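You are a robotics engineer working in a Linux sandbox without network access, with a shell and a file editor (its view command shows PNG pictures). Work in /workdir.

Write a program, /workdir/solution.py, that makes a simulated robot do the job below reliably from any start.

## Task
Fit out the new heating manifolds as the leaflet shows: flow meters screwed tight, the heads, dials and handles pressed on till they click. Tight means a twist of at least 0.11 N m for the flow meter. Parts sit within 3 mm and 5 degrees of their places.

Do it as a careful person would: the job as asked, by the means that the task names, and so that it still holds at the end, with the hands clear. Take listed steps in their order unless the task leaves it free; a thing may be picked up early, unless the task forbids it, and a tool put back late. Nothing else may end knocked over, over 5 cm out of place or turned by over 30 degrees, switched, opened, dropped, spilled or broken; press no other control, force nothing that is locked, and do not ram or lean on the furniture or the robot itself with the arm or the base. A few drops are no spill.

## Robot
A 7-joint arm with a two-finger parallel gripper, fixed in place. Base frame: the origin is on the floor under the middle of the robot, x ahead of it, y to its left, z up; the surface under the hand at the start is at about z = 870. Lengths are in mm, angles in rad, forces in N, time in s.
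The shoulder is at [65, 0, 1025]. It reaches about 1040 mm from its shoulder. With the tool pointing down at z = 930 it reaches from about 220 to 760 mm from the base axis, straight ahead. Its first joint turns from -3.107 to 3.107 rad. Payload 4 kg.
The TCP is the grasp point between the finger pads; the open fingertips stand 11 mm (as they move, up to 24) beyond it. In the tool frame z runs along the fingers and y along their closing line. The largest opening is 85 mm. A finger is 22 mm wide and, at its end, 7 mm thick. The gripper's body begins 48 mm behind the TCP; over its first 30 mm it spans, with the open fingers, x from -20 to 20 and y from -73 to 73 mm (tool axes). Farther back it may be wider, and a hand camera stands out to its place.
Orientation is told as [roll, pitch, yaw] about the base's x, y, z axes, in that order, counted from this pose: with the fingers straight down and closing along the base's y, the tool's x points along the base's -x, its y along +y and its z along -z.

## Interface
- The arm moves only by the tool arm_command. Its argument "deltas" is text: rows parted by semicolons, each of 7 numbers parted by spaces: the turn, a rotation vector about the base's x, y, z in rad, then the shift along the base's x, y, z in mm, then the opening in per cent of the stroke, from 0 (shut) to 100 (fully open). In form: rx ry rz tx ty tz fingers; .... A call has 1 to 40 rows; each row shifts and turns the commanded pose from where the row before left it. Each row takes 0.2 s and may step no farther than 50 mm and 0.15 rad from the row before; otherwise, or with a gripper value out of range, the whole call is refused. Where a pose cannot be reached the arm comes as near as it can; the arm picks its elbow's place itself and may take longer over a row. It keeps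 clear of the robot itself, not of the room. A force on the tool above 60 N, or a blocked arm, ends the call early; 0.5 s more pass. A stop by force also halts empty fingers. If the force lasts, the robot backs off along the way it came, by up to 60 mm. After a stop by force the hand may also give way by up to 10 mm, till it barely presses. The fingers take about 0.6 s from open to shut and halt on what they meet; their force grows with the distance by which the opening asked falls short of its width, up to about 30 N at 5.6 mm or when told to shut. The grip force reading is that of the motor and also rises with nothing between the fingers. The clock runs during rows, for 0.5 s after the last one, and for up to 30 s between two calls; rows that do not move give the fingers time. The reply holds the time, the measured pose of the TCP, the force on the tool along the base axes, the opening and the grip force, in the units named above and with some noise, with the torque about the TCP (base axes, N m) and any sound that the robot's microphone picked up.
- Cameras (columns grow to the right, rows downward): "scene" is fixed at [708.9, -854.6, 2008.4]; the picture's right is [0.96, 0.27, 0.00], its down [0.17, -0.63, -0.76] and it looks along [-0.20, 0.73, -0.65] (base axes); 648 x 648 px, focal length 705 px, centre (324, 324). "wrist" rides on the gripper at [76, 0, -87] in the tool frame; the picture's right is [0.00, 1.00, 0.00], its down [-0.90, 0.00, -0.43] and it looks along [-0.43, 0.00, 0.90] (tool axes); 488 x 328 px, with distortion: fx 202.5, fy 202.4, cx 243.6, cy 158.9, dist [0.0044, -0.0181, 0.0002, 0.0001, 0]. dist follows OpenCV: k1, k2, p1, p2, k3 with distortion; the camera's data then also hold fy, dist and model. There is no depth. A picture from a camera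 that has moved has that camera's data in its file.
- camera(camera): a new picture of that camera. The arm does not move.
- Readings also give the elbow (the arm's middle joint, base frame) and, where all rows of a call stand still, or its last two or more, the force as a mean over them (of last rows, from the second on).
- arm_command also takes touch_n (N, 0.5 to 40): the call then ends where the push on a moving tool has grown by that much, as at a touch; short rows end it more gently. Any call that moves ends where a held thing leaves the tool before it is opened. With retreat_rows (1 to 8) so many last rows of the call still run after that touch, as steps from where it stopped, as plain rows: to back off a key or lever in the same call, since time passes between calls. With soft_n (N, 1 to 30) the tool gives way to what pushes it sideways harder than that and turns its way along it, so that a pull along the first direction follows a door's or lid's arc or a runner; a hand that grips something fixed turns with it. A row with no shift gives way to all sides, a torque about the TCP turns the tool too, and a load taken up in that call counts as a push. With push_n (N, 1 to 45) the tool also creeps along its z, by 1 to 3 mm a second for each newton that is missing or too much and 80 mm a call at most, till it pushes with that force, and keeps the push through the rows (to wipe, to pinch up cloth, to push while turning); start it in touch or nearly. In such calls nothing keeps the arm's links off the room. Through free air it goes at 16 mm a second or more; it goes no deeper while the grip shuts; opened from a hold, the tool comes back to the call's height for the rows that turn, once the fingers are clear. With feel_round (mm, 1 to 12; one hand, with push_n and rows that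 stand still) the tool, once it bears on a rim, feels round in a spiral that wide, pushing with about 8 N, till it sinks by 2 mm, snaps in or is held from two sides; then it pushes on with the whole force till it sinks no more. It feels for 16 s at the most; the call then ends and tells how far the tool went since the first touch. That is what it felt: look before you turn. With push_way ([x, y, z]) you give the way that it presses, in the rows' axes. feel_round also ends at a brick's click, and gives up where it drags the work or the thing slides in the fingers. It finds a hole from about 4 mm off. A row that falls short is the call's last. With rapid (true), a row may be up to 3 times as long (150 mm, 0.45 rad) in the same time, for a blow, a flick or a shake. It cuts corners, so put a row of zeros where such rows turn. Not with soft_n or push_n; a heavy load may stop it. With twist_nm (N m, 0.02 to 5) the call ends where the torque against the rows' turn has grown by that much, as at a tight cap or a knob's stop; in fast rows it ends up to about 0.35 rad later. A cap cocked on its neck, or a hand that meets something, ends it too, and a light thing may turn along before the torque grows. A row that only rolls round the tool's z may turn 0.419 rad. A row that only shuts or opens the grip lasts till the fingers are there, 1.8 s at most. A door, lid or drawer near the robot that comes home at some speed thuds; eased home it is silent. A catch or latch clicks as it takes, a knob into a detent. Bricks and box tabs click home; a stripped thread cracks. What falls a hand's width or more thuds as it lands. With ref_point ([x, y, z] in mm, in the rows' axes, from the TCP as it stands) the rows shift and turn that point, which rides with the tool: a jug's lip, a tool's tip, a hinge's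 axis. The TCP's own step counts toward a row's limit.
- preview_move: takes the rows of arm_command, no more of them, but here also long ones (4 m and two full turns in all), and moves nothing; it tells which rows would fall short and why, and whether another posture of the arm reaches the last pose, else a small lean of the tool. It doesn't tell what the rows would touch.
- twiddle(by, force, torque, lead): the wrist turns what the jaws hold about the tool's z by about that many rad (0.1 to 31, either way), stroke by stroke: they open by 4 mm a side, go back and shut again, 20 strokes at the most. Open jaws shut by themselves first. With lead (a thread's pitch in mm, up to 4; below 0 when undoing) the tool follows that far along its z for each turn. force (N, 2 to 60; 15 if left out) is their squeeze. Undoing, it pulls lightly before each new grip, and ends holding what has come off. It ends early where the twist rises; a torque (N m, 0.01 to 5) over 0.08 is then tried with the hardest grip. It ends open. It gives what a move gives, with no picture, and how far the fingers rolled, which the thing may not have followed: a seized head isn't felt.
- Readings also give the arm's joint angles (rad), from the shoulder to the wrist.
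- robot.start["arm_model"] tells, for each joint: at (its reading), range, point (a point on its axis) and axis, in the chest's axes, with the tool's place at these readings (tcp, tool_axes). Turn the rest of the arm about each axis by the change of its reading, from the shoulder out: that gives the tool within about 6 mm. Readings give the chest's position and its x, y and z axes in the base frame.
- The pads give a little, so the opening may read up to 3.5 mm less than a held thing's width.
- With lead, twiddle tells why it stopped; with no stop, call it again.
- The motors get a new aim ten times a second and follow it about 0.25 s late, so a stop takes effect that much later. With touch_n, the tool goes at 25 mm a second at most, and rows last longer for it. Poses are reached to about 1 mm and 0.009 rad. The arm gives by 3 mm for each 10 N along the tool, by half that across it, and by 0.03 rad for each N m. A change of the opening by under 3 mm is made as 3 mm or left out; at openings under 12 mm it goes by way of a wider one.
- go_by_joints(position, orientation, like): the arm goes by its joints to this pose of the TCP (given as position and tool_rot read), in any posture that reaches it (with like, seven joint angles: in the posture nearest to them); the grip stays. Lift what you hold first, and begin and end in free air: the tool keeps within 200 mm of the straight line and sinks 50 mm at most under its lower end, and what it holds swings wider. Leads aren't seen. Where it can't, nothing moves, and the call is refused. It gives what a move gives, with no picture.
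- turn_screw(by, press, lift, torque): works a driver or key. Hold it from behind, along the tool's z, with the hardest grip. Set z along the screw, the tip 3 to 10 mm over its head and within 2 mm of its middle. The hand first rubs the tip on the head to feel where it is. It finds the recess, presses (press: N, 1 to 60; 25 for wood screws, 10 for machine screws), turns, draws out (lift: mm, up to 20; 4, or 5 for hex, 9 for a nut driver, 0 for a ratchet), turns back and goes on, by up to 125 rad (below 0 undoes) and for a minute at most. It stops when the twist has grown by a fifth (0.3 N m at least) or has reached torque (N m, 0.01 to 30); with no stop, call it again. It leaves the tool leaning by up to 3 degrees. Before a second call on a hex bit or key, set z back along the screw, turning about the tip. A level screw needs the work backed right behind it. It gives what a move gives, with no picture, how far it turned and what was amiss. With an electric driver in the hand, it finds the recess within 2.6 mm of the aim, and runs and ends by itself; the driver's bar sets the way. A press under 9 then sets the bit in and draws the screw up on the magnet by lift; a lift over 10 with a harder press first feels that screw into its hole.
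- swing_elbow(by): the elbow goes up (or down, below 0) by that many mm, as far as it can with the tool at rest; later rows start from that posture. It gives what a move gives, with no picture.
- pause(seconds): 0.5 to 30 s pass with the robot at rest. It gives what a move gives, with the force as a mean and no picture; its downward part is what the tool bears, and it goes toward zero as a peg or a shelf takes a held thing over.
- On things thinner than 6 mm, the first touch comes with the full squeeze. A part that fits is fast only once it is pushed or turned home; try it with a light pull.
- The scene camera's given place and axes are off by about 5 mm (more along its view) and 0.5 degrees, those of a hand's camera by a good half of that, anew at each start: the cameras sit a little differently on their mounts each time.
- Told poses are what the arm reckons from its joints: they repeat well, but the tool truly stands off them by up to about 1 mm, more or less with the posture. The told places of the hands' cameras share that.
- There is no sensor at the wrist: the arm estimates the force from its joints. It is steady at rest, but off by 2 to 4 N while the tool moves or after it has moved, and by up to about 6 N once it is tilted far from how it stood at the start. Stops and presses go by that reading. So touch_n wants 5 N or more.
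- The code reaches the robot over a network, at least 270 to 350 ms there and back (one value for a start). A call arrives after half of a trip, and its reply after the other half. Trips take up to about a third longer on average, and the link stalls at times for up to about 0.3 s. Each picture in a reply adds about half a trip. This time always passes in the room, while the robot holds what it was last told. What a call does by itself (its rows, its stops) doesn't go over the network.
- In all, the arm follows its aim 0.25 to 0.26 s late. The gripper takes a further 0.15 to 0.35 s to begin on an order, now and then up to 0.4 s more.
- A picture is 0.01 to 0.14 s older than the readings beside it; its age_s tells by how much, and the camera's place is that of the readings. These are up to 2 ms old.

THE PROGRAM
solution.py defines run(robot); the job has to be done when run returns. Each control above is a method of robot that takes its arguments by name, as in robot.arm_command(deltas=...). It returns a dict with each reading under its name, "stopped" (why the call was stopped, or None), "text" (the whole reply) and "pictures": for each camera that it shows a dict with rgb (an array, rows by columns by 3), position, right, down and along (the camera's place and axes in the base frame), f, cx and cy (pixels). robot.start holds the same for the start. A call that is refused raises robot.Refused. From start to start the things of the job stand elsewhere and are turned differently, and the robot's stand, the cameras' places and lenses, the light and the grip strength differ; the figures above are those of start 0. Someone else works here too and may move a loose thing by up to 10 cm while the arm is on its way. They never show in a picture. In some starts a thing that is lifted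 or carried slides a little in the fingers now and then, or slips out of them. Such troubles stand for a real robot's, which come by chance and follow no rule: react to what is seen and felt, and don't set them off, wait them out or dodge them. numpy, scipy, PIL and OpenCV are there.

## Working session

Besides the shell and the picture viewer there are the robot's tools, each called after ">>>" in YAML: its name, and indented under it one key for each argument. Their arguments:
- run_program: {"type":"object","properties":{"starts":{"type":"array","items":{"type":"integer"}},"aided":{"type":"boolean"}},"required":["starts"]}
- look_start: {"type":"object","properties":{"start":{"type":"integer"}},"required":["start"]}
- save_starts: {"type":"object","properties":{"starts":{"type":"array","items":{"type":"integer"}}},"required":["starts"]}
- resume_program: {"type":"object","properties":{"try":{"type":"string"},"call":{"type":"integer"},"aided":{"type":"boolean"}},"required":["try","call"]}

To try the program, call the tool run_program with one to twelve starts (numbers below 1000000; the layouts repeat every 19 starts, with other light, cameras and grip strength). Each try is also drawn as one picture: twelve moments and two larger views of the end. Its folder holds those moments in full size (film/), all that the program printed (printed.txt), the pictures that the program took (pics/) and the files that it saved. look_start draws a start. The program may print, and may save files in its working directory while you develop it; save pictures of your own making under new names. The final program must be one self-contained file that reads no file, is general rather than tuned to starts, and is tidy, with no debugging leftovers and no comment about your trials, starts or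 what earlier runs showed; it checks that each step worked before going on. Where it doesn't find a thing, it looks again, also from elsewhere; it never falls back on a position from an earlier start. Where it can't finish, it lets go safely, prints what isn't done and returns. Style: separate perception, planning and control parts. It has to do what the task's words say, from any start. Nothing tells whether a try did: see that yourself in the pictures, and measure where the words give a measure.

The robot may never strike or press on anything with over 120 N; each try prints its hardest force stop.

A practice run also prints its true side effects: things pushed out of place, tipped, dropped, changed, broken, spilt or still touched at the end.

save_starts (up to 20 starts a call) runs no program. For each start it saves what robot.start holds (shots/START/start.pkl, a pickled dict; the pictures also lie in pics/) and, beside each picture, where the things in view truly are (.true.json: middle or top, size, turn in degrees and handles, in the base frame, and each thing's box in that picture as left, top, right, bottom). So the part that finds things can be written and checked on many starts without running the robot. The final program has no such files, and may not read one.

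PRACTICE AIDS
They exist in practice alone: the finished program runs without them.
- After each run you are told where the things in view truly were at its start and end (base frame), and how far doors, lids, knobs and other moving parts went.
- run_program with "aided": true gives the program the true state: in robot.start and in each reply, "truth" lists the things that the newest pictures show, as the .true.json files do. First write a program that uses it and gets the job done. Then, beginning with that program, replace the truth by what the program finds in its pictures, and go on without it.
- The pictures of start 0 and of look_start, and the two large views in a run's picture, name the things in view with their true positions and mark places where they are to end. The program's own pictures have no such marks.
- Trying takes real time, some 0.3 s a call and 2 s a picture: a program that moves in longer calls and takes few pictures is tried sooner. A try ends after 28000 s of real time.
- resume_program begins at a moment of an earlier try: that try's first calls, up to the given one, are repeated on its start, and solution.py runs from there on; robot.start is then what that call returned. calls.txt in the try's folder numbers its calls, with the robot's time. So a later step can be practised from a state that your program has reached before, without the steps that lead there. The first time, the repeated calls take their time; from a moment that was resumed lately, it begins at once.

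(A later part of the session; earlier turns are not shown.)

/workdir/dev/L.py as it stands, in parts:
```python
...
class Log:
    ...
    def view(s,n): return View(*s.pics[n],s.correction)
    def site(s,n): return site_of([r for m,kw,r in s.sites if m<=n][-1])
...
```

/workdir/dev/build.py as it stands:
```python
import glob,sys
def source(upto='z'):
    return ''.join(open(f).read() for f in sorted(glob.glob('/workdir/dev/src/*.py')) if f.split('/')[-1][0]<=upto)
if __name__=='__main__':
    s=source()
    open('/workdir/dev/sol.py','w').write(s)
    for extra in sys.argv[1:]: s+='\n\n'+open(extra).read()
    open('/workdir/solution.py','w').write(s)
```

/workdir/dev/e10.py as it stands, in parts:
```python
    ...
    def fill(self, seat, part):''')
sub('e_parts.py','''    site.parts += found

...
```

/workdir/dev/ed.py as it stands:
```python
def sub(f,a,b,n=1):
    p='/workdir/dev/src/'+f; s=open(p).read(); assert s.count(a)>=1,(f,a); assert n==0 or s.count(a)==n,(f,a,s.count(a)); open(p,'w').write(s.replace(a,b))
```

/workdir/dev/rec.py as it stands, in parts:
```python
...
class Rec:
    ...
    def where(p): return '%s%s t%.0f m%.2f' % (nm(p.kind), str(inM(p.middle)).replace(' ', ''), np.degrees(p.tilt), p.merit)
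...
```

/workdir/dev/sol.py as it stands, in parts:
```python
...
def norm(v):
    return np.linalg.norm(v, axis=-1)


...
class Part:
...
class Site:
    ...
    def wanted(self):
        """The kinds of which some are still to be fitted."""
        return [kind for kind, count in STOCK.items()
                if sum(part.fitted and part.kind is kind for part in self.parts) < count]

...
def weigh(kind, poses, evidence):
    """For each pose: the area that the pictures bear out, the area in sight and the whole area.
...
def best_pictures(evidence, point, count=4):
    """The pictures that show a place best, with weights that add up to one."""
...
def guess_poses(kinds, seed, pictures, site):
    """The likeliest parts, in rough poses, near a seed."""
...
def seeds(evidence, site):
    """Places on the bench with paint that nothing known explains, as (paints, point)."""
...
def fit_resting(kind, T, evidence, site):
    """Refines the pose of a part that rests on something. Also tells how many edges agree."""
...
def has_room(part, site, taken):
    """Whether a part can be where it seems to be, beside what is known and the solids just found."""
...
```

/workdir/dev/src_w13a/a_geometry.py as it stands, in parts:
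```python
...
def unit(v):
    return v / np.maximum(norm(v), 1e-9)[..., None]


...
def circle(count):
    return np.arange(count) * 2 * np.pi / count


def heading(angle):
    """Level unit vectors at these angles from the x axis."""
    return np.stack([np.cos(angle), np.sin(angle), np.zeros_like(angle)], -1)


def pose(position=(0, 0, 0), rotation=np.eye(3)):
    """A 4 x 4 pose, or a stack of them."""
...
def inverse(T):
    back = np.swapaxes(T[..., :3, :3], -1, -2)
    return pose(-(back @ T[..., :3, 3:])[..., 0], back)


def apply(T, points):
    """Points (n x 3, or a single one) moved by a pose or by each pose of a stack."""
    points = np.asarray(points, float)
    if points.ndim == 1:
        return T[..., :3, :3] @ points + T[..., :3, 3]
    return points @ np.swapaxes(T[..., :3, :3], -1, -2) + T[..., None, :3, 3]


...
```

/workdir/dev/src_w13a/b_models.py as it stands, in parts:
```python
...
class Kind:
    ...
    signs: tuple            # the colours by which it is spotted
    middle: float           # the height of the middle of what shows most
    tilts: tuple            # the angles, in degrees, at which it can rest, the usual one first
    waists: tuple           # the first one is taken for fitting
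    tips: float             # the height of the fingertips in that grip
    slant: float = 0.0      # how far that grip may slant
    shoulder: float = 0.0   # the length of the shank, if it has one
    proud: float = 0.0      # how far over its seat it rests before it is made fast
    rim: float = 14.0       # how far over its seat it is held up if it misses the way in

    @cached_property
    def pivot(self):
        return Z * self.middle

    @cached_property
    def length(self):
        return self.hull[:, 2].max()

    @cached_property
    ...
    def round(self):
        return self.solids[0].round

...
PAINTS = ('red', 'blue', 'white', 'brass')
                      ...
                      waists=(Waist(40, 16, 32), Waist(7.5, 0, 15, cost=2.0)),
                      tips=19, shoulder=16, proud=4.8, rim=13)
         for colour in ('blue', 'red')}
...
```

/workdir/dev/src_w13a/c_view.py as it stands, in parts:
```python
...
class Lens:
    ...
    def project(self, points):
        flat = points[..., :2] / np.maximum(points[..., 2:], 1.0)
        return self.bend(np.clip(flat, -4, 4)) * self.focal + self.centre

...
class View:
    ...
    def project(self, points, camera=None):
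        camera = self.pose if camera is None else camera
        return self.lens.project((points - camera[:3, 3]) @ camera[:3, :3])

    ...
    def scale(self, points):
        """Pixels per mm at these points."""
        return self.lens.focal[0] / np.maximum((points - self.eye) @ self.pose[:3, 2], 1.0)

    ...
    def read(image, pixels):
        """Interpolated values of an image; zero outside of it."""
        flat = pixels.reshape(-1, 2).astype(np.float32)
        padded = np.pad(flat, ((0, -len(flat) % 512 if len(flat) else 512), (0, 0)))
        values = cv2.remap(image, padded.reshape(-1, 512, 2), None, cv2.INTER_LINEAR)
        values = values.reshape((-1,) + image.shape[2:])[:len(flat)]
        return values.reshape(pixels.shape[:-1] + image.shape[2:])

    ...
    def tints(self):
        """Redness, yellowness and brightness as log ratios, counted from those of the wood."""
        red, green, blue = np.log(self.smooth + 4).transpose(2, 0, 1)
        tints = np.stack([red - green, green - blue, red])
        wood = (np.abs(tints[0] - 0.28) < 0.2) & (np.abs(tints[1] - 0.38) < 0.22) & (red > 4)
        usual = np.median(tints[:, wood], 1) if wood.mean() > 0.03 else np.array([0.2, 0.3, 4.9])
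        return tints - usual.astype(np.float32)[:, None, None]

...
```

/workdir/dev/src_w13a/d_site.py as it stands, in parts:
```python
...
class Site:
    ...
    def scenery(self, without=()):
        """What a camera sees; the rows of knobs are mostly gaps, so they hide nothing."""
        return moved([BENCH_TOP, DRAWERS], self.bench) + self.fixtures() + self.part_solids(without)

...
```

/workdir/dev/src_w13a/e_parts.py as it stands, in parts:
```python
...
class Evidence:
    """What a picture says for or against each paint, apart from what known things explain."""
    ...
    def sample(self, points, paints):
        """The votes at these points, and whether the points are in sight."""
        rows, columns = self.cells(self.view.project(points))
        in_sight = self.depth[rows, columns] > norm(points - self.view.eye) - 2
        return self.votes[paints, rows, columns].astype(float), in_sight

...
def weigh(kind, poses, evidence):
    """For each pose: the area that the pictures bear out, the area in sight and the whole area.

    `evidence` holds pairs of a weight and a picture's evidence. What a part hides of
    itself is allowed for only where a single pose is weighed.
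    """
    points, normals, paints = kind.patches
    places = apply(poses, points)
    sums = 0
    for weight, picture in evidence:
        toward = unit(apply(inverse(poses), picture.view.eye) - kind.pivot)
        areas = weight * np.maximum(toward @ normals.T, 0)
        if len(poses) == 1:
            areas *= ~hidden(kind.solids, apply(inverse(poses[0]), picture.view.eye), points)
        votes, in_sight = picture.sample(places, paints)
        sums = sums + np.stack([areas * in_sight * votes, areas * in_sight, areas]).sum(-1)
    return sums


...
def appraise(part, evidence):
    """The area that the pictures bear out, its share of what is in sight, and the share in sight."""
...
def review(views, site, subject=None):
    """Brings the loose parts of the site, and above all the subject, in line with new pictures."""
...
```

```bash
cd /workdir/dev; export OMP_NUM_THREADS=1; cat > df1.py <<'E'
from L import *
L=Log('27_201'); site=L.site(1245); M=site.manifold
part=[p for p in site.loose if 'red dial' in p.kind.name][0]
print(part.tilt, part.merit)
for n in [k for k in L.pics if 870<=k<=1245]:
    v=L.view(n); c=apply(part.pose,Z*32.3); px=v.project(c)
    if not(10<px[0]<478 and 10<px[1]<318) or v.scale(c)<0.6 or v.read(v.open_sight,px[None])[0]<1: continue
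    facing=unit(v.eye-c)@part.pose[:3,2]
    if facing<0.3: continue
    pts=apply(part.pose,np.vstack([heading(circle(12))*r for r in (6,13)])+Z*32.3)
    t=np.moveaxis(v.tints(),0,-1).astype(np.float32); tv=np.median(v.read(t,v.project(pts)),0)
    e=Evidence(v,site.scenery([part])); 
    print(n,'%.2f'%facing,tv.round(2),'vote %.2f'%e.sample(pts,2)[0].mean(), np.round(appraise(part,[e]),2))
E
python df1.py | head -40
```

```text
0.8031255567821362 0.7023473745610752
876 0.53 [-0.01 -0.04 -0.19] vote -1.00 [-6.512e+01 -6.000e-02  1.000e+00]
878 0.46 [ 0.01 -0.06 -0.28] vote -1.00 [-5.35e+01 -5.00e-02  1.00e+00]
880 0.53 [-0.01 -0.03 -0.16] vote -1.00 [-1.3142e+02 -1.2000e-01  1.0000e+00]
882 0.40 [ 0.01 -0.04 -0.12] vote -1.00 [4.767e+01 4.000e-02 1.000e+00]
902 0.75 [-0.01 -0.05 -0.14] vote -1.00 [-4.1233e+02 -3.5000e-01  1.0000e+00]
930 0.32 [ 0.01 -0.05 -0.01] vote -1.00 [1.1869e+02 1.1000e-01 1.0000e+00]
937 0.78 [-0.02 -0.06 -0.3 ] vote -0.94 [-3.6846e+02 -3.1000e-01  1.0000e+00]
959 0.77 [-0.02 -0.04 -0.21] vote -1.00 [-4.416e+02 -3.700e-01  1.000e+00]
962 0.74 [-0.02 -0.08 -0.31] vote -0.83 [-2.5295e+02 -2.1000e-01  1.0000e+00]
967 0.65 [-0.01 -0.06 -0.34] vote -0.97 [-1.8693e+02 -1.6000e-01  1.0000e+00]
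969 0.58 [ 0.01 -0.06 -0.38] vote -1.00 [-1.0378e+02 -9.0000e-02  1.0000e+00]
972 0.59 [-0.01 -0.05 -0.23] vote -1.00 [-1.5097e+02 -1.3000e-01  1.0000e+00]
974 0.48 [ 0.03 -0.05 -0.22] vote -1.00 [-4.226e+01 -4.000e-02  1.000e+00]
996 0.77 [-0.01 -0.06 -0.21] vote -0.93 [-4.1742e+02 -3.5000e-01  1.0000e+00]
1015 0.78 [-0.02 -0.03 -0.29] vote -1.00 [-4.2232e+02 -3.5000e-01  1.0000e+00]
1019 0.53 [-0.02 -0.04 -0.19] vote -1.00 [-7.341e+01 -7.000e-02  1.000e+00]
1023 0.63 [-0.02 -0.06 -0.21] vote -0.97 [-2.0284e+02 -1.7000e-01  1.0000e+00]
1025 0.57 [-0.01 -0.07 -0.26] vote -0.89 [-7.1e+01 -6.0e-02  1.0e+00]
1028 0.57 [-0.   -0.03 -0.19] vote -1.00 [-1.6251e+02 -1.4000e-01  1.0000e+00]
1031 0.47 [ 0.02 -0.05 -0.34] vote -1.00 [-4.506e+01 -4.000e-02  1.000e+00]
1144 0.31 [ 0.01 -0.05 -0.17] vote -1.00 [4.478e+01 4.000e-02 1.000e+00]
1146 0.35 [ 0.   -0.05 -0.03] vote -1.00 [-1.63 -0.    1.  ]
1184 0.68 [-0.02 -0.04 -0.21] vote -1.00 [-2.5457e+02 -2.2000e-01  1.0000e+00]
1187 0.42 [-0.01 -0.05 -0.24] vote -1.00 [8.216e+01 7.000e-02 1.000e+00]
1191 0.64 [-0.01 -0.04 -0.26] vote -1.00 [-2.0843e+02 -1.8000e-01  1.0000e+00]
1193 0.57 [-0.   -0.07 -0.28] vote -0.93 [-8.26e+01 -7.00e-02  1.00e+00]
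1195 0.64 [-0.02 -0.05 -0.26] vote -0.96 [-2.221e+02 -1.900e-01  1.000e+00]
1197 0.48 [ 0.   -0.03 -0.26] vote -1.00 [-4.457e+01 -4.000e-02  1.000e+00]
1199 0.64 [-0.02 -0.04 -0.24] vote -1.00 [-2.0939e+02 -1.8000e-01  1.0000e+00]
1202 0.38 [-0.01 -0.05 -0.28] vote -0.99 [1.3836e+02 1.3000e-01 1.0000e+00]
1207 0.65 [-0.02 -0.05 -0.21] vote -1.00 [-2.2553e+02 -1.9000e-01  1.0000e+00]
1209 0.57 [ 0.01 -0.05 -0.3 ] vote -1.00 [-1.0575e+02 -9.0000e-02  1.0000e+00]
1212 0.59 [-0.01 -0.05 -0.18] vote -1.00 [-1.8525e+02 -1.6000e-01  1.0000e+00]
1214 0.48 [ 0.02 -0.04 -0.25] vote -1.00 [8.56 0.01 1.  ]
1216 0.66 [-0.02 -0.06 -0.23] vote -0.96 [-2.3978e+02 -2.0000e-01  1.0000e+00]
1219 0.75 [-0.03 -0.06 -0.23] vote -0.91 [-3.3852e+02 -2.8000e-01  1.0000e+00]
1224 0.63 [-0.02 -0.05 -0.27] vote -1.00 [-1.6427e+02 -1.4000e-01  1.0000e+00]
1226 0.56 [-0.   -0.06 -0.26] vote -0.95 [-7.078e+01 -6.000e-02  1.000e+00]
1228 0.70 [-0.02 -0.05 -0.22] vote -0.99 [-2.8197e+02 -2.4000e-01  1.0000e+00]
```

```bash
cd /workdir/dev; export OMP_NUM_THREADS=1; cat t6.py; ls setups | wc -l; cat mk_setups.py; sed -n 175,305p src/b_models.py
```

```text
from L import *
import s7
from multiprocessing import Pool
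def one(f):
    s,r,pics,c=pickle.load(open(f,'rb')); site=site_of(r); site.parts=[]
    vs=[View(*p,c) for p in pics]; review(vs,site)
    M0=s7.S[s][0]; A=M0@inverse(site.manifold)
    for p in site.parts: p.pose=A@p.pose
    return f[7:-4]+' '+s7.compare(s,site.parts)
if __name__=='__main__':
    with Pool(2) as P:
        for x in P.imap(one,sorted(glob.glob('setups/*.pkl'))): print(x,flush=True)
44
from L import *
import gc
os.makedirs('setups',exist_ok=True)
for d in sorted(glob.glob('/workdir/runs/01[4-9]_*')+glob.glob('/workdir/runs/0[2-9]*_*')):
    t=d.split('/')[-1].replace('_start','_')
    if not os.path.exists(d+'/log.pkl') or os.path.exists(f'setups/{t}.pkl'): continue
    L=Log(t)
    if not L.sites or L.sites[0][1]['tag'] not in('setup','search','inspect'): continue
    nn,kw,r=L.sites[0]
    pickle.dump((int(t.split('_')[1])%19,r,[L.pics[n] for n in L.pics if n<=nn],L.correction),open(f'setups/{t}.pkl','wb'))
    del L; gc.collect()

@dataclass(eq=False)
class Part:
    kind: Kind
    pose: np.ndarray
    merit: float = 0.0
    fitted: bool = False
    setbacks: int = 0
    tried: list = field(default_factory=list)       # poses of the tool in which it has been gone for
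    history: list = field(default_factory=list)     # poses from which it has been taken

    @property
    def solids(self):
        return moved(self.kind.solids, self.pose)

    @property
    def middle(self):
        return apply(self.pose, self.kind.pivot)

    @property
    def tilt(self):
        return angle_between(self.pose[:3, 2], Z)

    @property
    def doubtful(self):
        """Whether it may be no more than a stain or a shadow."""
        return self.merit < 0.62 and not self.history

    def near(self, other):
        return (self.kind is other.kind and norm(self.middle - other.middle) < 5
                and angle_between(self.pose[:3, 2], other.pose[:3, 2]) < 0.3)


@dataclass(eq=False)
class Seat:
    """A place on the manifolds. `base` is the seat that has to be filled before it."""
    kind: Kind
    top: np.ndarray     # its highest point while it is empty
    pose: np.ndarray
    base: 'Seat' = None
    part: Part = None
    visited: bool = False

    @property
    def vacant(self):
        return self.part is None and (self.base is None or self.base.part is not None)

    @property
    def perch(self):
        return shifted(self.pose, Z * self.kind.proud)


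def seats_on(manifold):
    """All seats, in the order of the leaflet."""
    def seat(kind, top, depth, base=None):
        return Seat(kind, apply(manifold, top), manifold @ pose(top - Z * depth) @ turn(Z, np.pi / 2), base)

    inserts = [seat(INSERT, port, INSERT.shoulder) for port in RETURN_PORTS]
    heads = [seat(HEAD, port + Z * 22, 28, base) for port, base in zip(RETURN_PORTS, inserts)]
    meters = [seat(METER, port, 12) for port in FLOW_PORTS]
    dials = [seat(kind, POCKETS[colour], kind.shoulder) for colour, kind in DIALS.items()]
    handles = [seat(kind, SPINDLES[colour], 10) for colour, kind in HANDLES.items()]
    return inserts + heads + meters + dials + handles


# --- The mast on the robot's stand, in the base frame.

MAST = post(90, 740, 1600, at=(-65, 170))
MAST_HEAD = np.array([-30.0, 185, 1500])

# --- The hand, in the tool frame.

STROKE = 85.0
PAD_WIDTH, PAD_LENGTH = 22.0, 37.5
CAMERA_MOUNT = pose((76, 0, -87), frame((-0.43, 0, 0.903), Y))


def fingertip(opening):
    """How far the fingertips stand beyond the TCP at this opening."""
    return np.sqrt(57.5 ** 2 - (opening / 2 - 5.7) ** 2) - 33.0


def link(a, b, size):
    """A bar of the finger linkage between two joints given as (y, z)."""
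    a, b = np.array([0, *a], float), np.array([0, *b], float)
    return Solid(pose((a + b) / 2, frame(b - a, X)), np.array(size) / 2)


def finger_solids(opening):
    """Pads first, then what carries them."""
    face, tip = opening / 2, fingertip(opening)
    knuckle = (62.0, -70 - 0.22 * opening)
    pad = [box((-11, 11), (face, face + 7.5), (tip - PAD_LENGTH, tip)),
           box((-7.5, 7.5), (face + 7.5, face + 13), (tip - PAD_LENGTH, tip - 6))]
    linkage = [box((-14, 14), (face + 1, face + 15), (tip - 51, tip - PAD_LENGTH)),
               link((face + 8, tip - 46), (face + 25.7, tip - 52), (28, 13, 28)),
               link((face + 25.7, tip - 51), knuckle, (28, 14, 62)),
               link((13, -77.5), (face + 7.5, tip - 45), (39, 12, 65.5))]
    other = turn(Z, np.pi)
    return pad + moved(pad, other), linkage + moved(linkage, other)


HAND_BODY = [box((-16, 16), (-19, 19), (-70, -50)),
             box((-20, 20), (-62, 62), (-100, -66)),
             post(77, -250, -103),
             box((-57, -33), (-18, 18), (-123, -85)),
             Solid(CAMERA_MOUNT @ pose((0, 0, -12)), np.array([16.0, 14, 13])),
             link((0, 0), (0, 38), (10, 12, 46)).moved(pose((34, 0, -124), frame((0.91, 0, 0.42), Y))),
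             box((30, 79), (-52, 52), (-177, -146))]
WRIST = post(96, -350, -260).outline()


def hand_solids(opening):
    pads, linkage = finger_solids(opening)
    return pads + linkage + HAND_BODY


@lru_cache(maxsize=None)
def hand_skins(coarse):
    spacings, skins = (14, 30, 35) if coarse else (4, 7.5, 16), []
    for opening in range(int(STROKE) + 1):
        groups = [np.vstack([solid.skin(spacing) for solid in solids])
                  for solids, spacing in zip((*finger_solids(opening), HAND_BODY), spacings)]
        skins.append(np.vstack(groups))
    return np.array(skins), np.repeat((0.0, 1.0, 6.0), [len(group) for group in groups])


def hand_points(opening, coarse=False):
    """Points on the hand at an opening, or at each of several, and the berth that each should be given."""
    skins, berths = hand_skins(coarse)
    return skins[np.int32(np.minimum(opening, STROKE))], berths
```

```bash
cd /workdir/dev; cat src/d_site.py
```

```text
# =============================================================================
# Perception: the manifolds, the block and the bench
# =============================================================================

def manifold_landmarks():
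    """Layers of (colour, height, spots): each spot is (x, y, weight) in the manifold frame."""
    brass = [(x, y, 1) for x, y, _ in FLOW_PORTS + RETURN_PORTS]
    brass += [(x, y - 25, -0.5) for x, y, _ in FLOW_PORTS + RETURN_PORTS]
    valves = [(x, y, 1) for x in (-BAR, BAR) for y in (35, 55, 75, 95, -278)]
    valves += [(x - 30, y, 0.7) for x, y, _ in FLOW_PORTS]
    valves += [(x, y, -0.7) for x in (-90, 0, 90) for y in (35, 65, 95)]
    valves += [(x, y, -0.7) for x in (-BAR, BAR) for y in (-30, 125, -305)]
    plate = [(x, y, 0.3) for x in (-77, 0, 68) for y in range(-290, 100, 25)]
    plate += [(x, y, -0.3) for x in (-110, 105) for y in range(-290, 100, 25)]
    plate += [(x, y, -0.3) for x in range(-75, 76, 25) for y in (-325, 125)]
    return [('brass', 70, brass), ('brass', 42, valves), ('dark', 12, plate)]


def search_layers(views, layers, middle, span, yaws, cell):
    """Slides a flat pattern over the bench. Returns (score, pose) for each yaw, best first."""
    margin = int(max(norm(np.array(spots)[:, :2]).max() for _, _, spots in layers) / cell) + 2
    half = int(span / cell)
    offsets = np.arange(-half - margin, half + margin + 1) * cell
    grid = np.stack(np.meshgrid(offsets + middle[0], offsets + middle[1]), -1)
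    maps = []
    for colour, height, _ in layers:
        points = np.dstack([grid, np.full(grid.shape[:2], BENCH_LEVEL + height)])
        maps.append(cv2.GaussianBlur(mosaic(views, colour, points)[0], (0, 0), 7 / cell))
    results = []
    for yaw in yaws:
        score, spin = 0, turn(Z, yaw)[:2, :2]
        for image, (_, _, spots) in zip(maps, layers):
            for x, y, weight in spots:
                column, row = np.round(spin @ (x, y) / cell).astype(int) + margin
                score = score + weight * image[row:row + 2 * half + 1, column:column + 2 * half + 1]
        row, column = np.unravel_index(score.argmax(), score.shape)
        place = grid[row + margin, column + margin]
        results.append((score[row, column], pose((*place, BENCH_LEVEL)) @ turn(Z, yaw)))
    return sorted(results, key=lambda result: -result[0])


def spot_manifold(views):
    """Rough poses of the manifolds anywhere within reach, the likeliest first."""
    found = search_layers(views, manifold_landmarks(), (100, 0), 900, circle(90), 6)
    kept = []
    for score, T in found:
        if all(norm(T[:3, 3] - other[:3, 3]) > 60 or T[:3, 0] @ other[:3, 0] < 0.9
               for _, other in kept):
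            kept.append((score, T))
    return kept[:4]


def block_landmarks():
    holes = [(x, y, 1) for (x, y, _), _ in HOLES]
    blanks = [(x, y, -0.3) for x in (-46, 0, 46) for y in (0, 30, 60, 95)]
    blanks += [(x, y, -0.3) for x in (-69, -23, 23, 69) for y in (30, 95)]
    face = [(x, y, 0.3) for x, y, _ in blanks]
    return [('hollow', 26, holes + blanks), ('wood', 26, face)]


# A ring is a centre, the picture layer that shows it, and bands of (from, to, weight) in radius.
PORT_BANDS = ((5.5, 8.3, -1.0), (9.3, 13.5, 1.6), (14.5, 17.0, -0.6))
POCKET_BANDS = ((1.0, 4.2, -1.0), (5.0, 8.7, 1.6), (9.5, 12.0, -0.6))
MANIFOLD_RINGS = ([(port, 'gleam', PORT_BANDS) for port in FLOW_PORTS + RETURN_PORTS]
                  + [(pocket, 'gleam', POCKET_BANDS) for pocket in POCKETS.values()])
BLOCK_RINGS = [(hole, 'light', ((bore / 2 - 2.5, bore / 2, -1.0), (bore / 2, bore / 2 + 2.5, 1.0)))
               for hole, bore in HOLES]


def find_ring(view, centre, layer, bands, reach):
    """Where a level ring shows within `reach` of a point: (point, strength), or None."""
    cell, outer = 0.4, bands[-1][1]
    slope = angle_between(view.eye - centre, Z)
    rim = view.project(centre + heading(circle(12)) * outer)
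    if slope > 0.9 or view.scale(centre) < 0.55 or view.read(view.open_sight, rim).min() < 1:
        return None
    size, margin = int(outer / cell) + 1, int(reach / cell) + 1
    steps = np.arange(-size - margin, size + margin + 1) * cell
    grid = np.dstack([*np.meshgrid(steps, steps), np.zeros((len(steps),) * 2)])
    patch = view.read(view.layer(layer), view.project(centre + grid))
    radius = norm(grid[margin:-margin, margin:-margin])
    kernel = 0
    for low, high, weight in bands:
        band = ramp(radius, low - cell, low + cell) * ramp(radius, high + cell, high - cell)
        kernel = kernel + weight * band / band.sum()
    match = cv2.matchTemplate(patch, kernel.astype(np.float32), cv2.TM_CCORR)
    row, column = np.unravel_index(match.argmax(), match.shape)
    if not (0 < row < 2 * margin and 0 < column < 2 * margin):
        return None
    offset = [column + peak(*match[row, column - 1:column + 2]) - margin,
              row + peak(*match[row - 1:row + 2, column]) - margin, 0]
    return centre + np.array(offset) * cell, match[row, column]


def calibrate(views, places, ring_sets):
    """Fits the places of things with rings on them, and the seat of the hand's camera.

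    Returns the places, the camera's correction and how many rings each thing agrees with.
    """
    def unpack(x):
        moves = [nudged(T, np.r_[step[:3], 0, 0, step[3] / 200])
                 for T, step in zip(places, x[6:].reshape(-1, 4))]
        return moves, pose(x[:3], rotation_by(x[3:6] / 200))

    def misses(x):
        moves, correction = unpack(x)
        return np.concatenate([
            (view.project(apply(moves[k], centres), view.told @ correction) - pixels) * trust
            for view, k, centres, pixels, trust in sightings])

    def residuals(x):
        return np.r_[misses(x).ravel(), x[:6] / 20, x[8::4] / 3]

    x = np.zeros(6 + 4 * len(places))
    for reach, spread in ((11, 2.0), (5, 0.7), (2.5, 0.4)):
        moves, correction = unpack(x)
        sightings = []
        for view, (k, rings) in itertools.product(views, enumerate(ring_sets)):
            view.correct(correction)
            found = [(ring[0], find_ring(view, apply(moves[k], ring[0]), *ring[1:], reach))
                     for ring in rings]
            found = [(centre, view.project(hit[0])) for centre, hit in found if hit and hit[1] > 0.3]
            if found:
                trust = 1.0 if rings[0][1] == 'light' else 0.6
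                sightings.append((view, k, *map(np.array, zip(*found)), trust))
        if not sightings:
            return places, np.eye(4), [0] * len(places)
        x = least_squares(residuals, x, loss='cauchy', f_scale=spread).x
    moves, correction = unpack(x)
    for view in views:
        view.correct(correction)
    owners = np.concatenate([[k] * len(centres) for _, k, centres, _, _ in sightings])
    return moves, correction, np.bincount(owners[norm(misses(x)) < 0.7], minlength=len(places))


def find_bench(views, manifold):
    """The bench's frame, from its front edge, which runs roughly along the manifolds."""
    edge = [(side * x, y, side) for x in (3, 8) for side in (-1, 1) for y in range(-600, 601, 20)]
    yaws = yaw_of(manifold) + np.linspace(-0.06, 0.06, 25)
    middle = apply(manifold, PLATE.pose[:3, 3])
    bench = search_layers(views, [('wood', 0, edge)], middle - 140 * manifold[:3, 0], 50, yaws, 2)[0][1]
    return bench @ pose(apply(inverse(bench), middle) * Y)


def find_knobs(views, bench):
    """Solids for the knobs, which are rosier than the bench, and for the stretches not seen."""
    cell = 2.0
    x, y = np.meshgrid(BENCH_DEPTH + np.array([3, 6, 9]), np.arange(-800, 801, cell))
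    rosy, count = mosaic(views, 'rosy', apply(bench, np.dstack([x, y, 0 * x + 29])))
    rosy = ndimage.gaussian_filter1d(rosy.mean(1), 3 / cell)
    taken = (rosy - ndimage.median_filter(rosy, int(120 / cell)) > 0.025) | (count.min(1) < 0.9)
    labels = ndimage.label(ndimage.maximum_filter1d(taken, int(10 / cell)))[0]
    return [solid for span, in ndimage.find_objects(labels) for solid in knobs(y[span, 0][[0, -1]])]


def bench_grid(bench, cell):
    """Points all over the stretch of the bench that the arm can reach."""
    x, y = np.meshgrid(np.arange(0, BENCH_DEPTH + 20, cell), np.arange(-740, 741, cell))
    return apply(bench, np.dstack([x, y, 0 * x]))


def find_clutter(views, site):
    """Posts that stand for foreign things. A dark patch too wide for a tool is taken for a mat."""
    cell = 4.0
    grid = bench_grid(site.bench, cell)
    dark = np.uint8(mosaic(views, 'dark', grid)[0] > 0.42)
    for operation, size in ((cv2.MORPH_CLOSE, 13), (cv2.MORPH_OPEN, 9)):
        dark = cv2.morphologyEx(dark, operation, cv2.getStructuringElement(cv2.MORPH_ELLIPSE, (size, size)))
    labels, count = ndimage.label(dark)
    posts = []
    for patch in (grid[labels == label] for label in range(1, count + 1)):
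        middle = patch.mean(0)
        if 2200 < len(patch) * cell ** 2 < 12000 and clearance(site.fixtures(), middle, 200.0) > 150:
            width = 2 * norm(patch - middle).max()
            posts.append(post(width, BENCH_LEVEL, BENCH_LEVEL + 75, 'any', middle[:2]))
    return posts


def find_bare(views, site):
    """Spots on the bench with nothing but wood, or loose parts, round them."""
    cell = 10.0
    grid = bench_grid(site.bench, cell)
    bare = (mosaic(views, 'wood', grid)[0] > 0.5) | (clearance(site.part_solids(), grid) < 30)
    bare = ndimage.uniform_filter(bare.astype(float), 11, mode='constant') > 0.85
    return grid[::2, 7::2][bare[::2, 7::2]]


class Site:
    """Where everything on the bench is, as far as it is known."""

    def __init__(self):
        self.manifold = self.bench = self.block = None
        self.knobs, self.clutter = knobs((-2000, 2000)), []
        self.parts, self.astray, self.seats = [], [], []
        self.bare = np.zeros((0, 3))

    def place(self, manifold):
        """Notes where the manifolds are; until it is measured, the bench is guessed from that."""
        self.manifold, self.seats = manifold, seats_on(manifold)
        self.bench = manifold @ pose(PLATE.pose[:3, 3] * Y - 130 * X)

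    @property
    def loose(self):
        return [part for part in self.parts if not part.fitted]

    def wanted(self):
        """The kinds of which some are still to be fitted."""
        return [kind for kind, count in STOCK.items()
                if sum(part.fitted and part.kind is kind for part in self.parts) < count]

    def missing(self, besides=()):
        """The kinds of which some are not accounted for."""
        return [kind for kind, count in STOCK.items()
                if sum(part.kind is kind and not part.doubtful for part in (*self.parts, *besides)) < count]

    def from_plate(self, part):
        """How far a part is from the manifolds' plate, seen from above."""
        return PLATE.moved(self.manifold).distance(part.middle * (1, 1, 0) + Z * BENCH_LEVEL)

    def seats_round(self, point, reach):
        """The vacant seats within reach of a point, seen from above, the nearest first."""
        distances = {seat: norm((seat.top - point)[:2]) for seat in self.seats if seat.vacant}
        return sorted((seat for seat in distances if distances[seat] < reach), key=distances.get)

    def fill(self, seat, part):
        self.parts = [other for other in self.parts
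                      if other is part or other.fitted or norm((other.pose - seat.pose)[:3, 3]) > 12]
        seat.part, part.pose, part.fitted = part, seat.pose, True

    def vacate(self, seat):
        seat.part.fitted = False
        seat.part = None

    def furniture(self):
        return moved([BENCH_TOP, DRAWERS] + self.knobs + knobs((-2000, 2000), [(260, 900)]), self.bench)

    def fixtures(self):
        block = [] if self.block is None else [BLOCK.moved(self.block)]
        return moved(MANIFOLD, self.manifold) + block + self.clutter

    def part_solids(self, without=()):
        return [solid for part in self.parts if part not in without for solid in part.solids]

    def obstacles(self, without=()):
        return self.furniture() + self.fixtures() + self.part_solids(without)

    def scenery(self, without=()):
        """What a camera sees; the rows of knobs are mostly gaps, so they hide nothing."""
        return moved([BENCH_TOP, DRAWERS], self.bench) + self.fixtures() + self.part_solids(without)

    def skyline(self):
        """Few and plain solids that cover everything."""
        top = max([80.0] + [apply(part.pose, part.kind.hull)[:, 2].max() - BENCH_LEVEL
                            for part in self.parts if part.fitted])
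        return (moved([BENCH_TOP, box((BENCH_DEPTH, 900), (-2000, 2000), (0, 900)),
                       box((-20, 900), (-2000, 2000), (0, 80))], self.bench)
                + [box((-66, 66), (-262, 96), (0, top)).moved(self.manifold)])

    def floor(self, points):
        """The height of the bench, or of the slab that lies on it, under each point."""
        level = np.full(points.shape[:-1], BENCH_LEVEL)
        for slab in moved([PLATE, *BRACKETS], self.manifold) + [BLOCK.moved(self.block)]:
            local = np.abs(slab.local(points))
            over = (local[..., 0] < slab.half[0]) & (local[..., 1] < slab.half[1])
            level = np.where(over, slab.pose[2, 3] + slab.half[2], level)
        return level

    def rest(self, kind, spots, yaws, tilt):
        """Poses in which a part rests at this tilt with its middle over these spots."""
        leaning = turn(X, tilt) @ pose(-kind.pivot)
        height = self.floor(spots) - apply(leaning, kind.hull)[:, 2].min()
        return pose(spots * (1, 1, 0) + Z * height[..., None]) @ turn(Z, yaws) @ leaning

    def holes(self, kind):
        """Poses in which a part stands in a hole of the block, each with the play it has there."""
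        return [(self.block @ pose(hole - Z * kind.shoulder), bore - kind.shank)
                for hole, bore in HOLES if bore > kind.shank]

    def perches(self, kind):
        """Poses in which a part may have been left loose on a seat."""
        return [seat.perch for seat in self.seats if seat.kind is kind and seat.vacant and seat.visited]

    def stands(self, kind):
        """Poses in which a part stands in a hole, or loosely on a seat."""
        return [stand for stand, _ in self.holes(kind)] + self.perches(kind)

    def standing(self, part):
        return part.tilt < 0.25 and any(norm((part.pose - T)[:3, 3]) < 7 for T in self.stands(part.kind))


class Relief:
    """A map of how high things stand on the bench, each of them widened a little."""

    CELL = 3.0
    LOWEST = 26.0       # allows for what may lie about unseen

    def __init__(self, site):
        self.frame = inverse(site.bench @ pose((-150, -900, 0)))
        tops = np.full((600, 200), self.LOWEST, np.float32)
        for solid in sorted(site.fixtures() + site.part_solids(), key=lambda solid: solid.bounds[1, 2]):
            outline = apply(self.frame, solid.outline())
            corners = cv2.convexHull(np.int32(outline[:, :2] / self.CELL + 0.5))
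            cv2.fillConvexPoly(tops, corners, max(outline[:, 2].max(), self.LOWEST))
        self.tops = cv2.dilate(tops, cv2.getStructuringElement(cv2.MORPH_ELLIPSE, (9, 9)))

    def headroom(self, tools, points):
        """How far each pose of the tool keeps these points, which ride with it, above everything."""
        x, y, z = np.moveaxis(apply(self.frame @ tools, points), -1, 0)
        rows, columns = (np.clip(np.int32(along / self.CELL + 0.5), 0, size - 1)
                         for along, size in zip((y, x), self.tops.shape))
        return (z - self.tops[rows, columns]).min(-1)
```

```bash
cd /workdir/dev; export OMP_NUM_THREADS=1; python build.py; (time python t6.py > t6_before.txt) 2>&1 | grep real; cut -c1-170 t6_before.txt | head -60
```

```text
real	3m17.378s
014_1 med 1.8 minmerit 0.74 
014_12 med 1.4 minmerit 0.80 
014_14 med 1.1 minmerit 0.74 
014_2 med 0.8 minmerit 0.66 
014_4 med 1.5 minmerit 0.65 
014_9 med 1.3 minmerit 0.79 
017_0 med 1.8 minmerit 0.70 insert[-44. 360.  10.] d1 tilt90/79 0.81
017_1 med 1.8 minmerit 0.71 
017_10 med 2.4 minmerit 0.66 
017_11 med 0.8 minmerit 0.67 
017_12 med 1.3 minmerit 0.80 
017_14 med 1.1 minmerit 0.73 
017_17 med 1.3 minmerit 0.69 
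017_5 med 1.4 minmerit 0.71 
019_0 med 1.5 minmerit 0.71 insert[-44. 360.  10.] d1 tilt90/79 0.76
019_10 med 1.8 minmerit 0.60 
019_12 med 1.3 minmerit 0.78 
019_17 med 1.4 minmerit 0.75 
019_3 med 1.1 minmerit 0.81 
019_6 med 0.9 minmerit 0.79 
019_7 med 1.6 minmerit 0.71 
019_8 med 1.9 minmerit 0.78 
020_19 med 1.3 minmerit 0.79 insert[-44. 360.  10.] d1 tilt90/79 0.84
020_27 med 2.0 minmerit 0.78 
020_28 med 1.0 minmerit 0.77 
020_32 med 1.1 minmerit 0.75 
020_34 med 1.1 minmerit 0.78 GHOST red handle[ 179. -276.    8.] 0.93
020_35 med 1.6 minmerit 0.75 
020_36 med 1.0 minmerit 0.66 
020_37 med 0.9 minmerit 0.70 
021_38 med 1.6 minmerit 0.77 insert[-44. 360.  10.] d1 tilt90/79 0.77
021_40 med 0.8 minmerit 0.70 
021_42 med 1.3 minmerit 0.60 
021_43 med 1.4 minmerit 0.76 
021_50 med 2.1 minmerit 0.78 
021_52 med 1.0 minmerit 0.62 
021_54 med 1.3 minmerit 0.76 
021_56 med 1.0 minmerit 0.71 
022_57 med 1.7 minmerit 0.75 insert[-44. 360.  10.] d1 tilt90/79 0.75
022_62 med 1.5 minmerit 0.77 
022_69 med 2.0 minmerit 0.73 
022_71 med 0.7 minmerit 0.81 
022_74 med 1.3 minmerit 0.72 
022_88 med 1.7 minmerit 0.77 
```

```bash
cd /workdir/dev; export OMP_NUM_THREADS=1; python - <<'E'
from ed import sub
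sub('b_models.py', """    rim: float = 14.0       # how far over its seat it is held up if it misses the way in
""", """    rim: float = 14.0       # how far over its seat it is held up if it misses the way in
    wan: float = -1.0       # the least vote that its white gets: a dial's face may take the wood's tint
""")
sub('b_models.py', "tips=19, shoulder=16, proud=4.8, rim=13)", "tips=19, shoulder=16, proud=4.8, rim=13, wan=-0.2)")
sub('e_parts.py', """    places = apply(poses, points)
    sums = 0
""", """    places, least_votes = apply(poses, points), np.where(paints == PAINTS.index('white'), kind.wan, -1)
    sums = 0
""")
sub('e_parts.py', """        sums = sums + np.stack([areas * in_sight * votes, areas * in_sight, areas]).sum(-1)
""", """        seen = areas * in_sight
        sums = sums + np.stack([seen * np.maximum(votes, least_votes), seen, areas]).sum(-1)
""")
E
python build.py; cat > df2.py <<'E'
from L import *
L=Log('27_201'); M=L.site(1245).manifold
for a,b in ((866,872),(873,882),(883,918),(919,955),(956,962),(963,974),(1012,1019),(1020,1031),(1188,1197),(1198,1202),(1215,1219)):
    site=L.site(b-1 if b>872 else 866); site.parts=[p for p in site.parts if 'red dial' not in p.kind.name]
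    vs=[L.view(n) for n in L.pics if a<=n<=b]; review(vs,site)
    print(a,b,len(vs),[(p.kind.name,apply(inverse(M),p.middle).round().tolist(),round(np.degrees(p.tilt)),round(p.merit,2)) for p in site.loose if 'handle' not in p.kind.name])
E
python df2.py; python t6.py > t6_after.txt; diff t6_before.txt t6_after.txt | grep '^>' | cut -c1-150
```

```text
866 872 2 []
873 882 4 []
883 918 14 [('red dial', [107.0, 188.0, 19.0], 46, np.float64(0.7))]
919 955 14 [('red dial', [107.0, 188.0, 19.0], 46, np.float64(0.69))]
956 962 2 []
963 974 4 []
1012 1019 2 []
1020 1031 4 []
1188 1197 4 [('red dial', [103.0, 188.0, 17.0], 60, np.float64(0.58))]
1198 1202 2 [('red dial', [107.0, 188.0, 19.0], 46, np.float64(0.71))]
1215 1219 2 []
> 014_4 med 1.5 minmerit 0.67 
> 017_1 med 1.9 minmerit 0.71 
> 017_12 med 1.4 minmerit 0.80 
> 017_14 med 1.1 minmerit 0.72 
> 019_10 med 1.9 minmerit 0.60 
> 019_6 med 0.9 minmerit 0.80 
> 020_34 med 1.2 minmerit 0.78 GHOST red handle[ 179. -276.    8.] 0.93
> 020_36 med 0.9 minmerit 0.66 
> 021_38 med 1.7 minmerit 0.77 insert[-44. 360.  10.] d1 tilt90/79 0.77
> 021_40 med 0.8 minmerit 0.69 
```

```bash
cd /workdir/dev; export OMP_NUM_THREADS=1; cat > df3.py <<'E'
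from L import *
import sol
L=Log('27_201'); M=L.site(1245).manifold
true=[p for p in L.site(1245).loose if 'red dial' in p.kind.name][0]
for a,b in ((873,882),(956,962),(963,974),(1215,1219)):
    site=L.site(b-1); site.parts=[p for p in site.parts if 'red dial' not in p.kind.name]
    vs=[L.view(n) for n in L.pics if a<=n<=b]; ev=[Evidence(v,site.scenery()) for v in vs]
    p=Part(true.kind,*fit_resting(true.kind,true.pose,ev,site)); print(a,b,'true fit',round(p.merit,2),np.round(appraise(p,ev),2), has_room(p,site,[]))
    for paints,seed in seeds(ev,site):
        if norm(seed-true.middle)<50:
            pics=best_pictures(ev,seed); print('  seed',paints,apply(inverse(M),seed).round(),len(pics))
            kinds=[k for k in site.wanted() if paints&set(k.signs)]
            for g in guess_poses(kinds,seed,pics,site):
                q=Part(g.kind,*fit_resting(g.kind,g.pose,ev,site))
                print('     ',g.kind.name,apply(inverse(M),g.middle).round(),round(np.degrees(g.tilt)),'->',round(np.degrees(q.tilt)),round(q.merit,2),np.round(appraise(q,ev),2))
E
python df3.py
```

```text
873 882 true fit 0.64 [3.345e+02 3.000e-01 1.000e+00] True
  seed {'red'} [ 98. 184.  19.] 4
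      red handle [ 99. 184.  15.] 0 -> 0 0.37 [333.27   0.43   1.  ]
      red handle [ 93. 184.   7.] 90 -> 90 0.3 [2.0009e+02 1.8000e-01 8.9000e-01]
      red handle [ 97. 183.  11.] 180 -> 180 0.35 [275.16   0.37   1.  ]
956 962 true fit 0.78 [1.8326e+02 1.5000e-01 1.0000e+00] True
  seed {'red'} [ 90. 184.  19.] 2
      red handle [ 89. 182.  15.] 0 -> 0 0.3 [183.46   0.24   1.  ]
      red handle [ 88. 186.  11.] 180 -> 177 0.28 [270.61   0.32   1.  ]
963 974 true fit 0.65 [3.2691e+02 2.9000e-01 1.0000e+00] True
  seed {'red'} [ 94. 184.  19.] 4
      red handle [ 92. 185.  11.] 180 -> 180 0.45 [292.97   0.42   0.92]
      red handle [ 91. 185.   7.] 90 -> 90 0.3 [2.8469e+02 2.5000e-01 8.9000e-01]
      red handle [ 92. 182.  15.] 0 -> 0 0.42 [299.38   0.43   1.  ]
      red handle [ 96. 187.   7.] 90 -> 90 0.2 [1.9603e+02 1.6000e-01 9.9000e-01]
1215 1219 true fit 0.75 [2.4153e+02 2.0000e-01 1.0000e+00] True
  seed {'red'} [ 94. 192.  19.] 2
      red dial [ 95. 189.  19.] 90 -> 90 0.27 [248.44   0.31   0.95]
```

```bash
cd /workdir/dev; export OMP_NUM_THREADS=1; cat > df4.py <<'E'
from L import *
import sol
L=Log('27_201'); M=L.site(1245).manifold
true=[p for p in L.site(1245).loose if 'red dial' in p.kind.name][0]
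for a,b in ((873,882),(956,962),(963,974),(1215,1219)):
    site=L.site(b-1); site.parts=[p for p in site.parts if 'red dial' not in p.kind.name]
    vs=[L.view(n) for n in L.pics if a<=n<=b]; ev=[Evidence(v,site.scenery()) for v in vs]
    for paints,seed in seeds(ev,site):
        if norm(seed-true.middle)<50:
            pics=best_pictures(ev,seed); print('  seed',paints,apply(inverse(M),seed).round(),len(pics), 'true multi',weigh(true.kind,np.array([true.pose]*2),pics)[:,0].round(), 'single',weigh(true.kind,true.pose[None],pics)[:,0].round())
            for g in guess_poses([true.kind],seed,pics,site):
                q=Part(g.kind,*fit_resting(g.kind,g.pose,ev,site))
                print('     ',g.kind.name,apply(inverse(M),g.middle).round(),round(np.degrees(g.tilt)),'->',round(np.degrees(q.tilt)),round(q.merit,2),np.round(appraise(q,ev),2))
            pts,nrm,pa=true.kind.patches
            for w,pic in pics:
                toward=unit(apply(inverse(true.pose),pic.view.eye)-true.kind.pivot); ar=np.maximum(nrm@toward,0); v,s=pic.sample(apply(true.pose,pts),pa)
                print('      ',[(PAINTS[k],int(ar[pa==k].sum()),round(float((ar*v)[pa==k].sum()/(ar[pa==k].sum()+1e-6)),2)) for k in set(pa)])
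E
python df4.py
```

```text
  seed {'red'} [ 98. 184.  19.] 4 true multi [ 263. 1142. 1142.] single [ 338. 1067. 1067.]
      red dial [ 94. 188.  19.] 90 -> 78 0.46 [414.91   0.5    0.95]
      red dial [108. 187.  19.] 46 -> 46 0.64 [3.3455e+02 3.0000e-01 1.0000e+00]
       [('red', 526, 0.94), ('white', 535, -1.0), ('brass', 98, -0.98)]
       [('red', 527, 0.8), ('white', 531, -1.0), ('brass', 101, -1.0)]
       [('red', 572, 0.78), ('white', 411, -1.0), ('brass', 105, -0.59)]
       [('red', 552, 0.81), ('white', 469, -1.0), ('brass', 104, -0.98)]
  seed {'red'} [ 90. 184.  19.] 2 true multi [ 108. 1218. 1218.] single [ 180. 1134. 1134.]
      red dial [ 95. 188.  19.] 90 -> 80 0.33 [2.2737e+02 2.2000e-01 9.6000e-01]
       [('red', 386, 0.8), ('white', 759, -0.99), ('brass', 72, -1.0)]
       [('red', 414, 0.89), ('white', 724, -0.85), ('brass', 77, -1.0)]
  seed {'red'} [ 94. 184.  19.] 4 true multi [ 239. 1176. 1176.] single [ 325. 1091. 1091.]
      red dial [ 95. 188.  19.] 90 -> 72 0.45 [407.77   0.42   0.99]
      red dial [ 95. 189.  19.] 90 -> 90 0.33 [260.79   0.31   1.  ]
       [('red', 467, 0.92), ('white', 646, -0.95), ('brass', 83, -1.0)]
       [('red', 501, 0.86), ('white', 586, -1.0), ('brass', 94, -1.0)]
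       [('red', 507, 0.93), ('white', 575, -1.0), ('brass', 96, -1.0)]
       [('red', 547, 0.84), ('white', 482, -1.0), ('brass', 97, -0.89)]
  seed {'red'} [ 94. 192.  19.] 2 true multi [ 168. 1208. 1208.] single [ 245. 1125. 1125.]
      red dial [ 95. 189.  19.] 90 -> 90 0.27 [248.44   0.31   0.95]
       [('red', 461, 0.88), ('white', 656, -0.98), ('brass', 82, -1.0)]
       [('red', 406, 0.89), ('white', 735, -0.95), ('brass', 75, -1.0)]
```

```bash
cd /workdir/dev; export OMP_NUM_THREADS=1; sed -i 's/wan=-0.2)/wan=0.0)/' src/b_models.py; python build.py; python df2.py; python t6.py > t6_after.txt; diff t6_before.txt t6_after.txt | grep '^>' | cut -c1-150
```

```text
866 872 2 []
873 882 4 [('red dial', [107.0, 188.0, 19.0], 46, np.float64(0.64))]
883 918 14 [('red dial', [107.0, 188.0, 19.0], 46, np.float64(0.7))]
919 955 14 [('red dial', [107.0, 188.0, 19.0], 46, np.float64(0.68))]
956 962 2 []
963 974 4 [('red dial', [107.0, 188.0, 19.0], 46, np.float64(0.65))]
1012 1019 2 [('red dial', [107.0, 188.0, 19.0], 46, np.float64(0.84))]
1020 1031 4 []
1188 1197 4 [('red dial', [107.0, 188.0, 19.0], 46, np.float64(0.69))]
1198 1202 2 [('red dial', [107.0, 188.0, 19.0], 46, np.float64(0.71))]
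1215 1219 2 [('red dial', [107.0, 188.0, 19.0], 46, np.float64(0.75))]
> 014_14 med 1.1 minmerit 0.73 
> 014_2 med 0.8 minmerit 0.65 
> 014_4 med 1.5 minmerit 0.68 
> 017_0 med 1.8 minmerit 0.71 insert[-44. 360.  10.] d1 tilt90/79 0.81
> 017_1 med 1.9 minmerit 0.71 
> 017_10 med 2.4 minmerit 0.67 
> 017_5 med 1.5 minmerit 0.71 
> 019_10 med 1.9 minmerit 0.60 
> 019_6 med 0.9 minmerit 0.80 
> 020_34 med 1.1 minmerit 0.79 GHOST red handle[ 179. -276.    8.] 0.92
> 020_36 med 0.9 minmerit 0.66 
> 021_38 med 1.7 minmerit 0.77 insert[-44. 360.  10.] d1 tilt90/79 0.77
> 021_42 med 1.3 minmerit 0.61 
> 022_88 med 1.7 minmerit 0.76 
```

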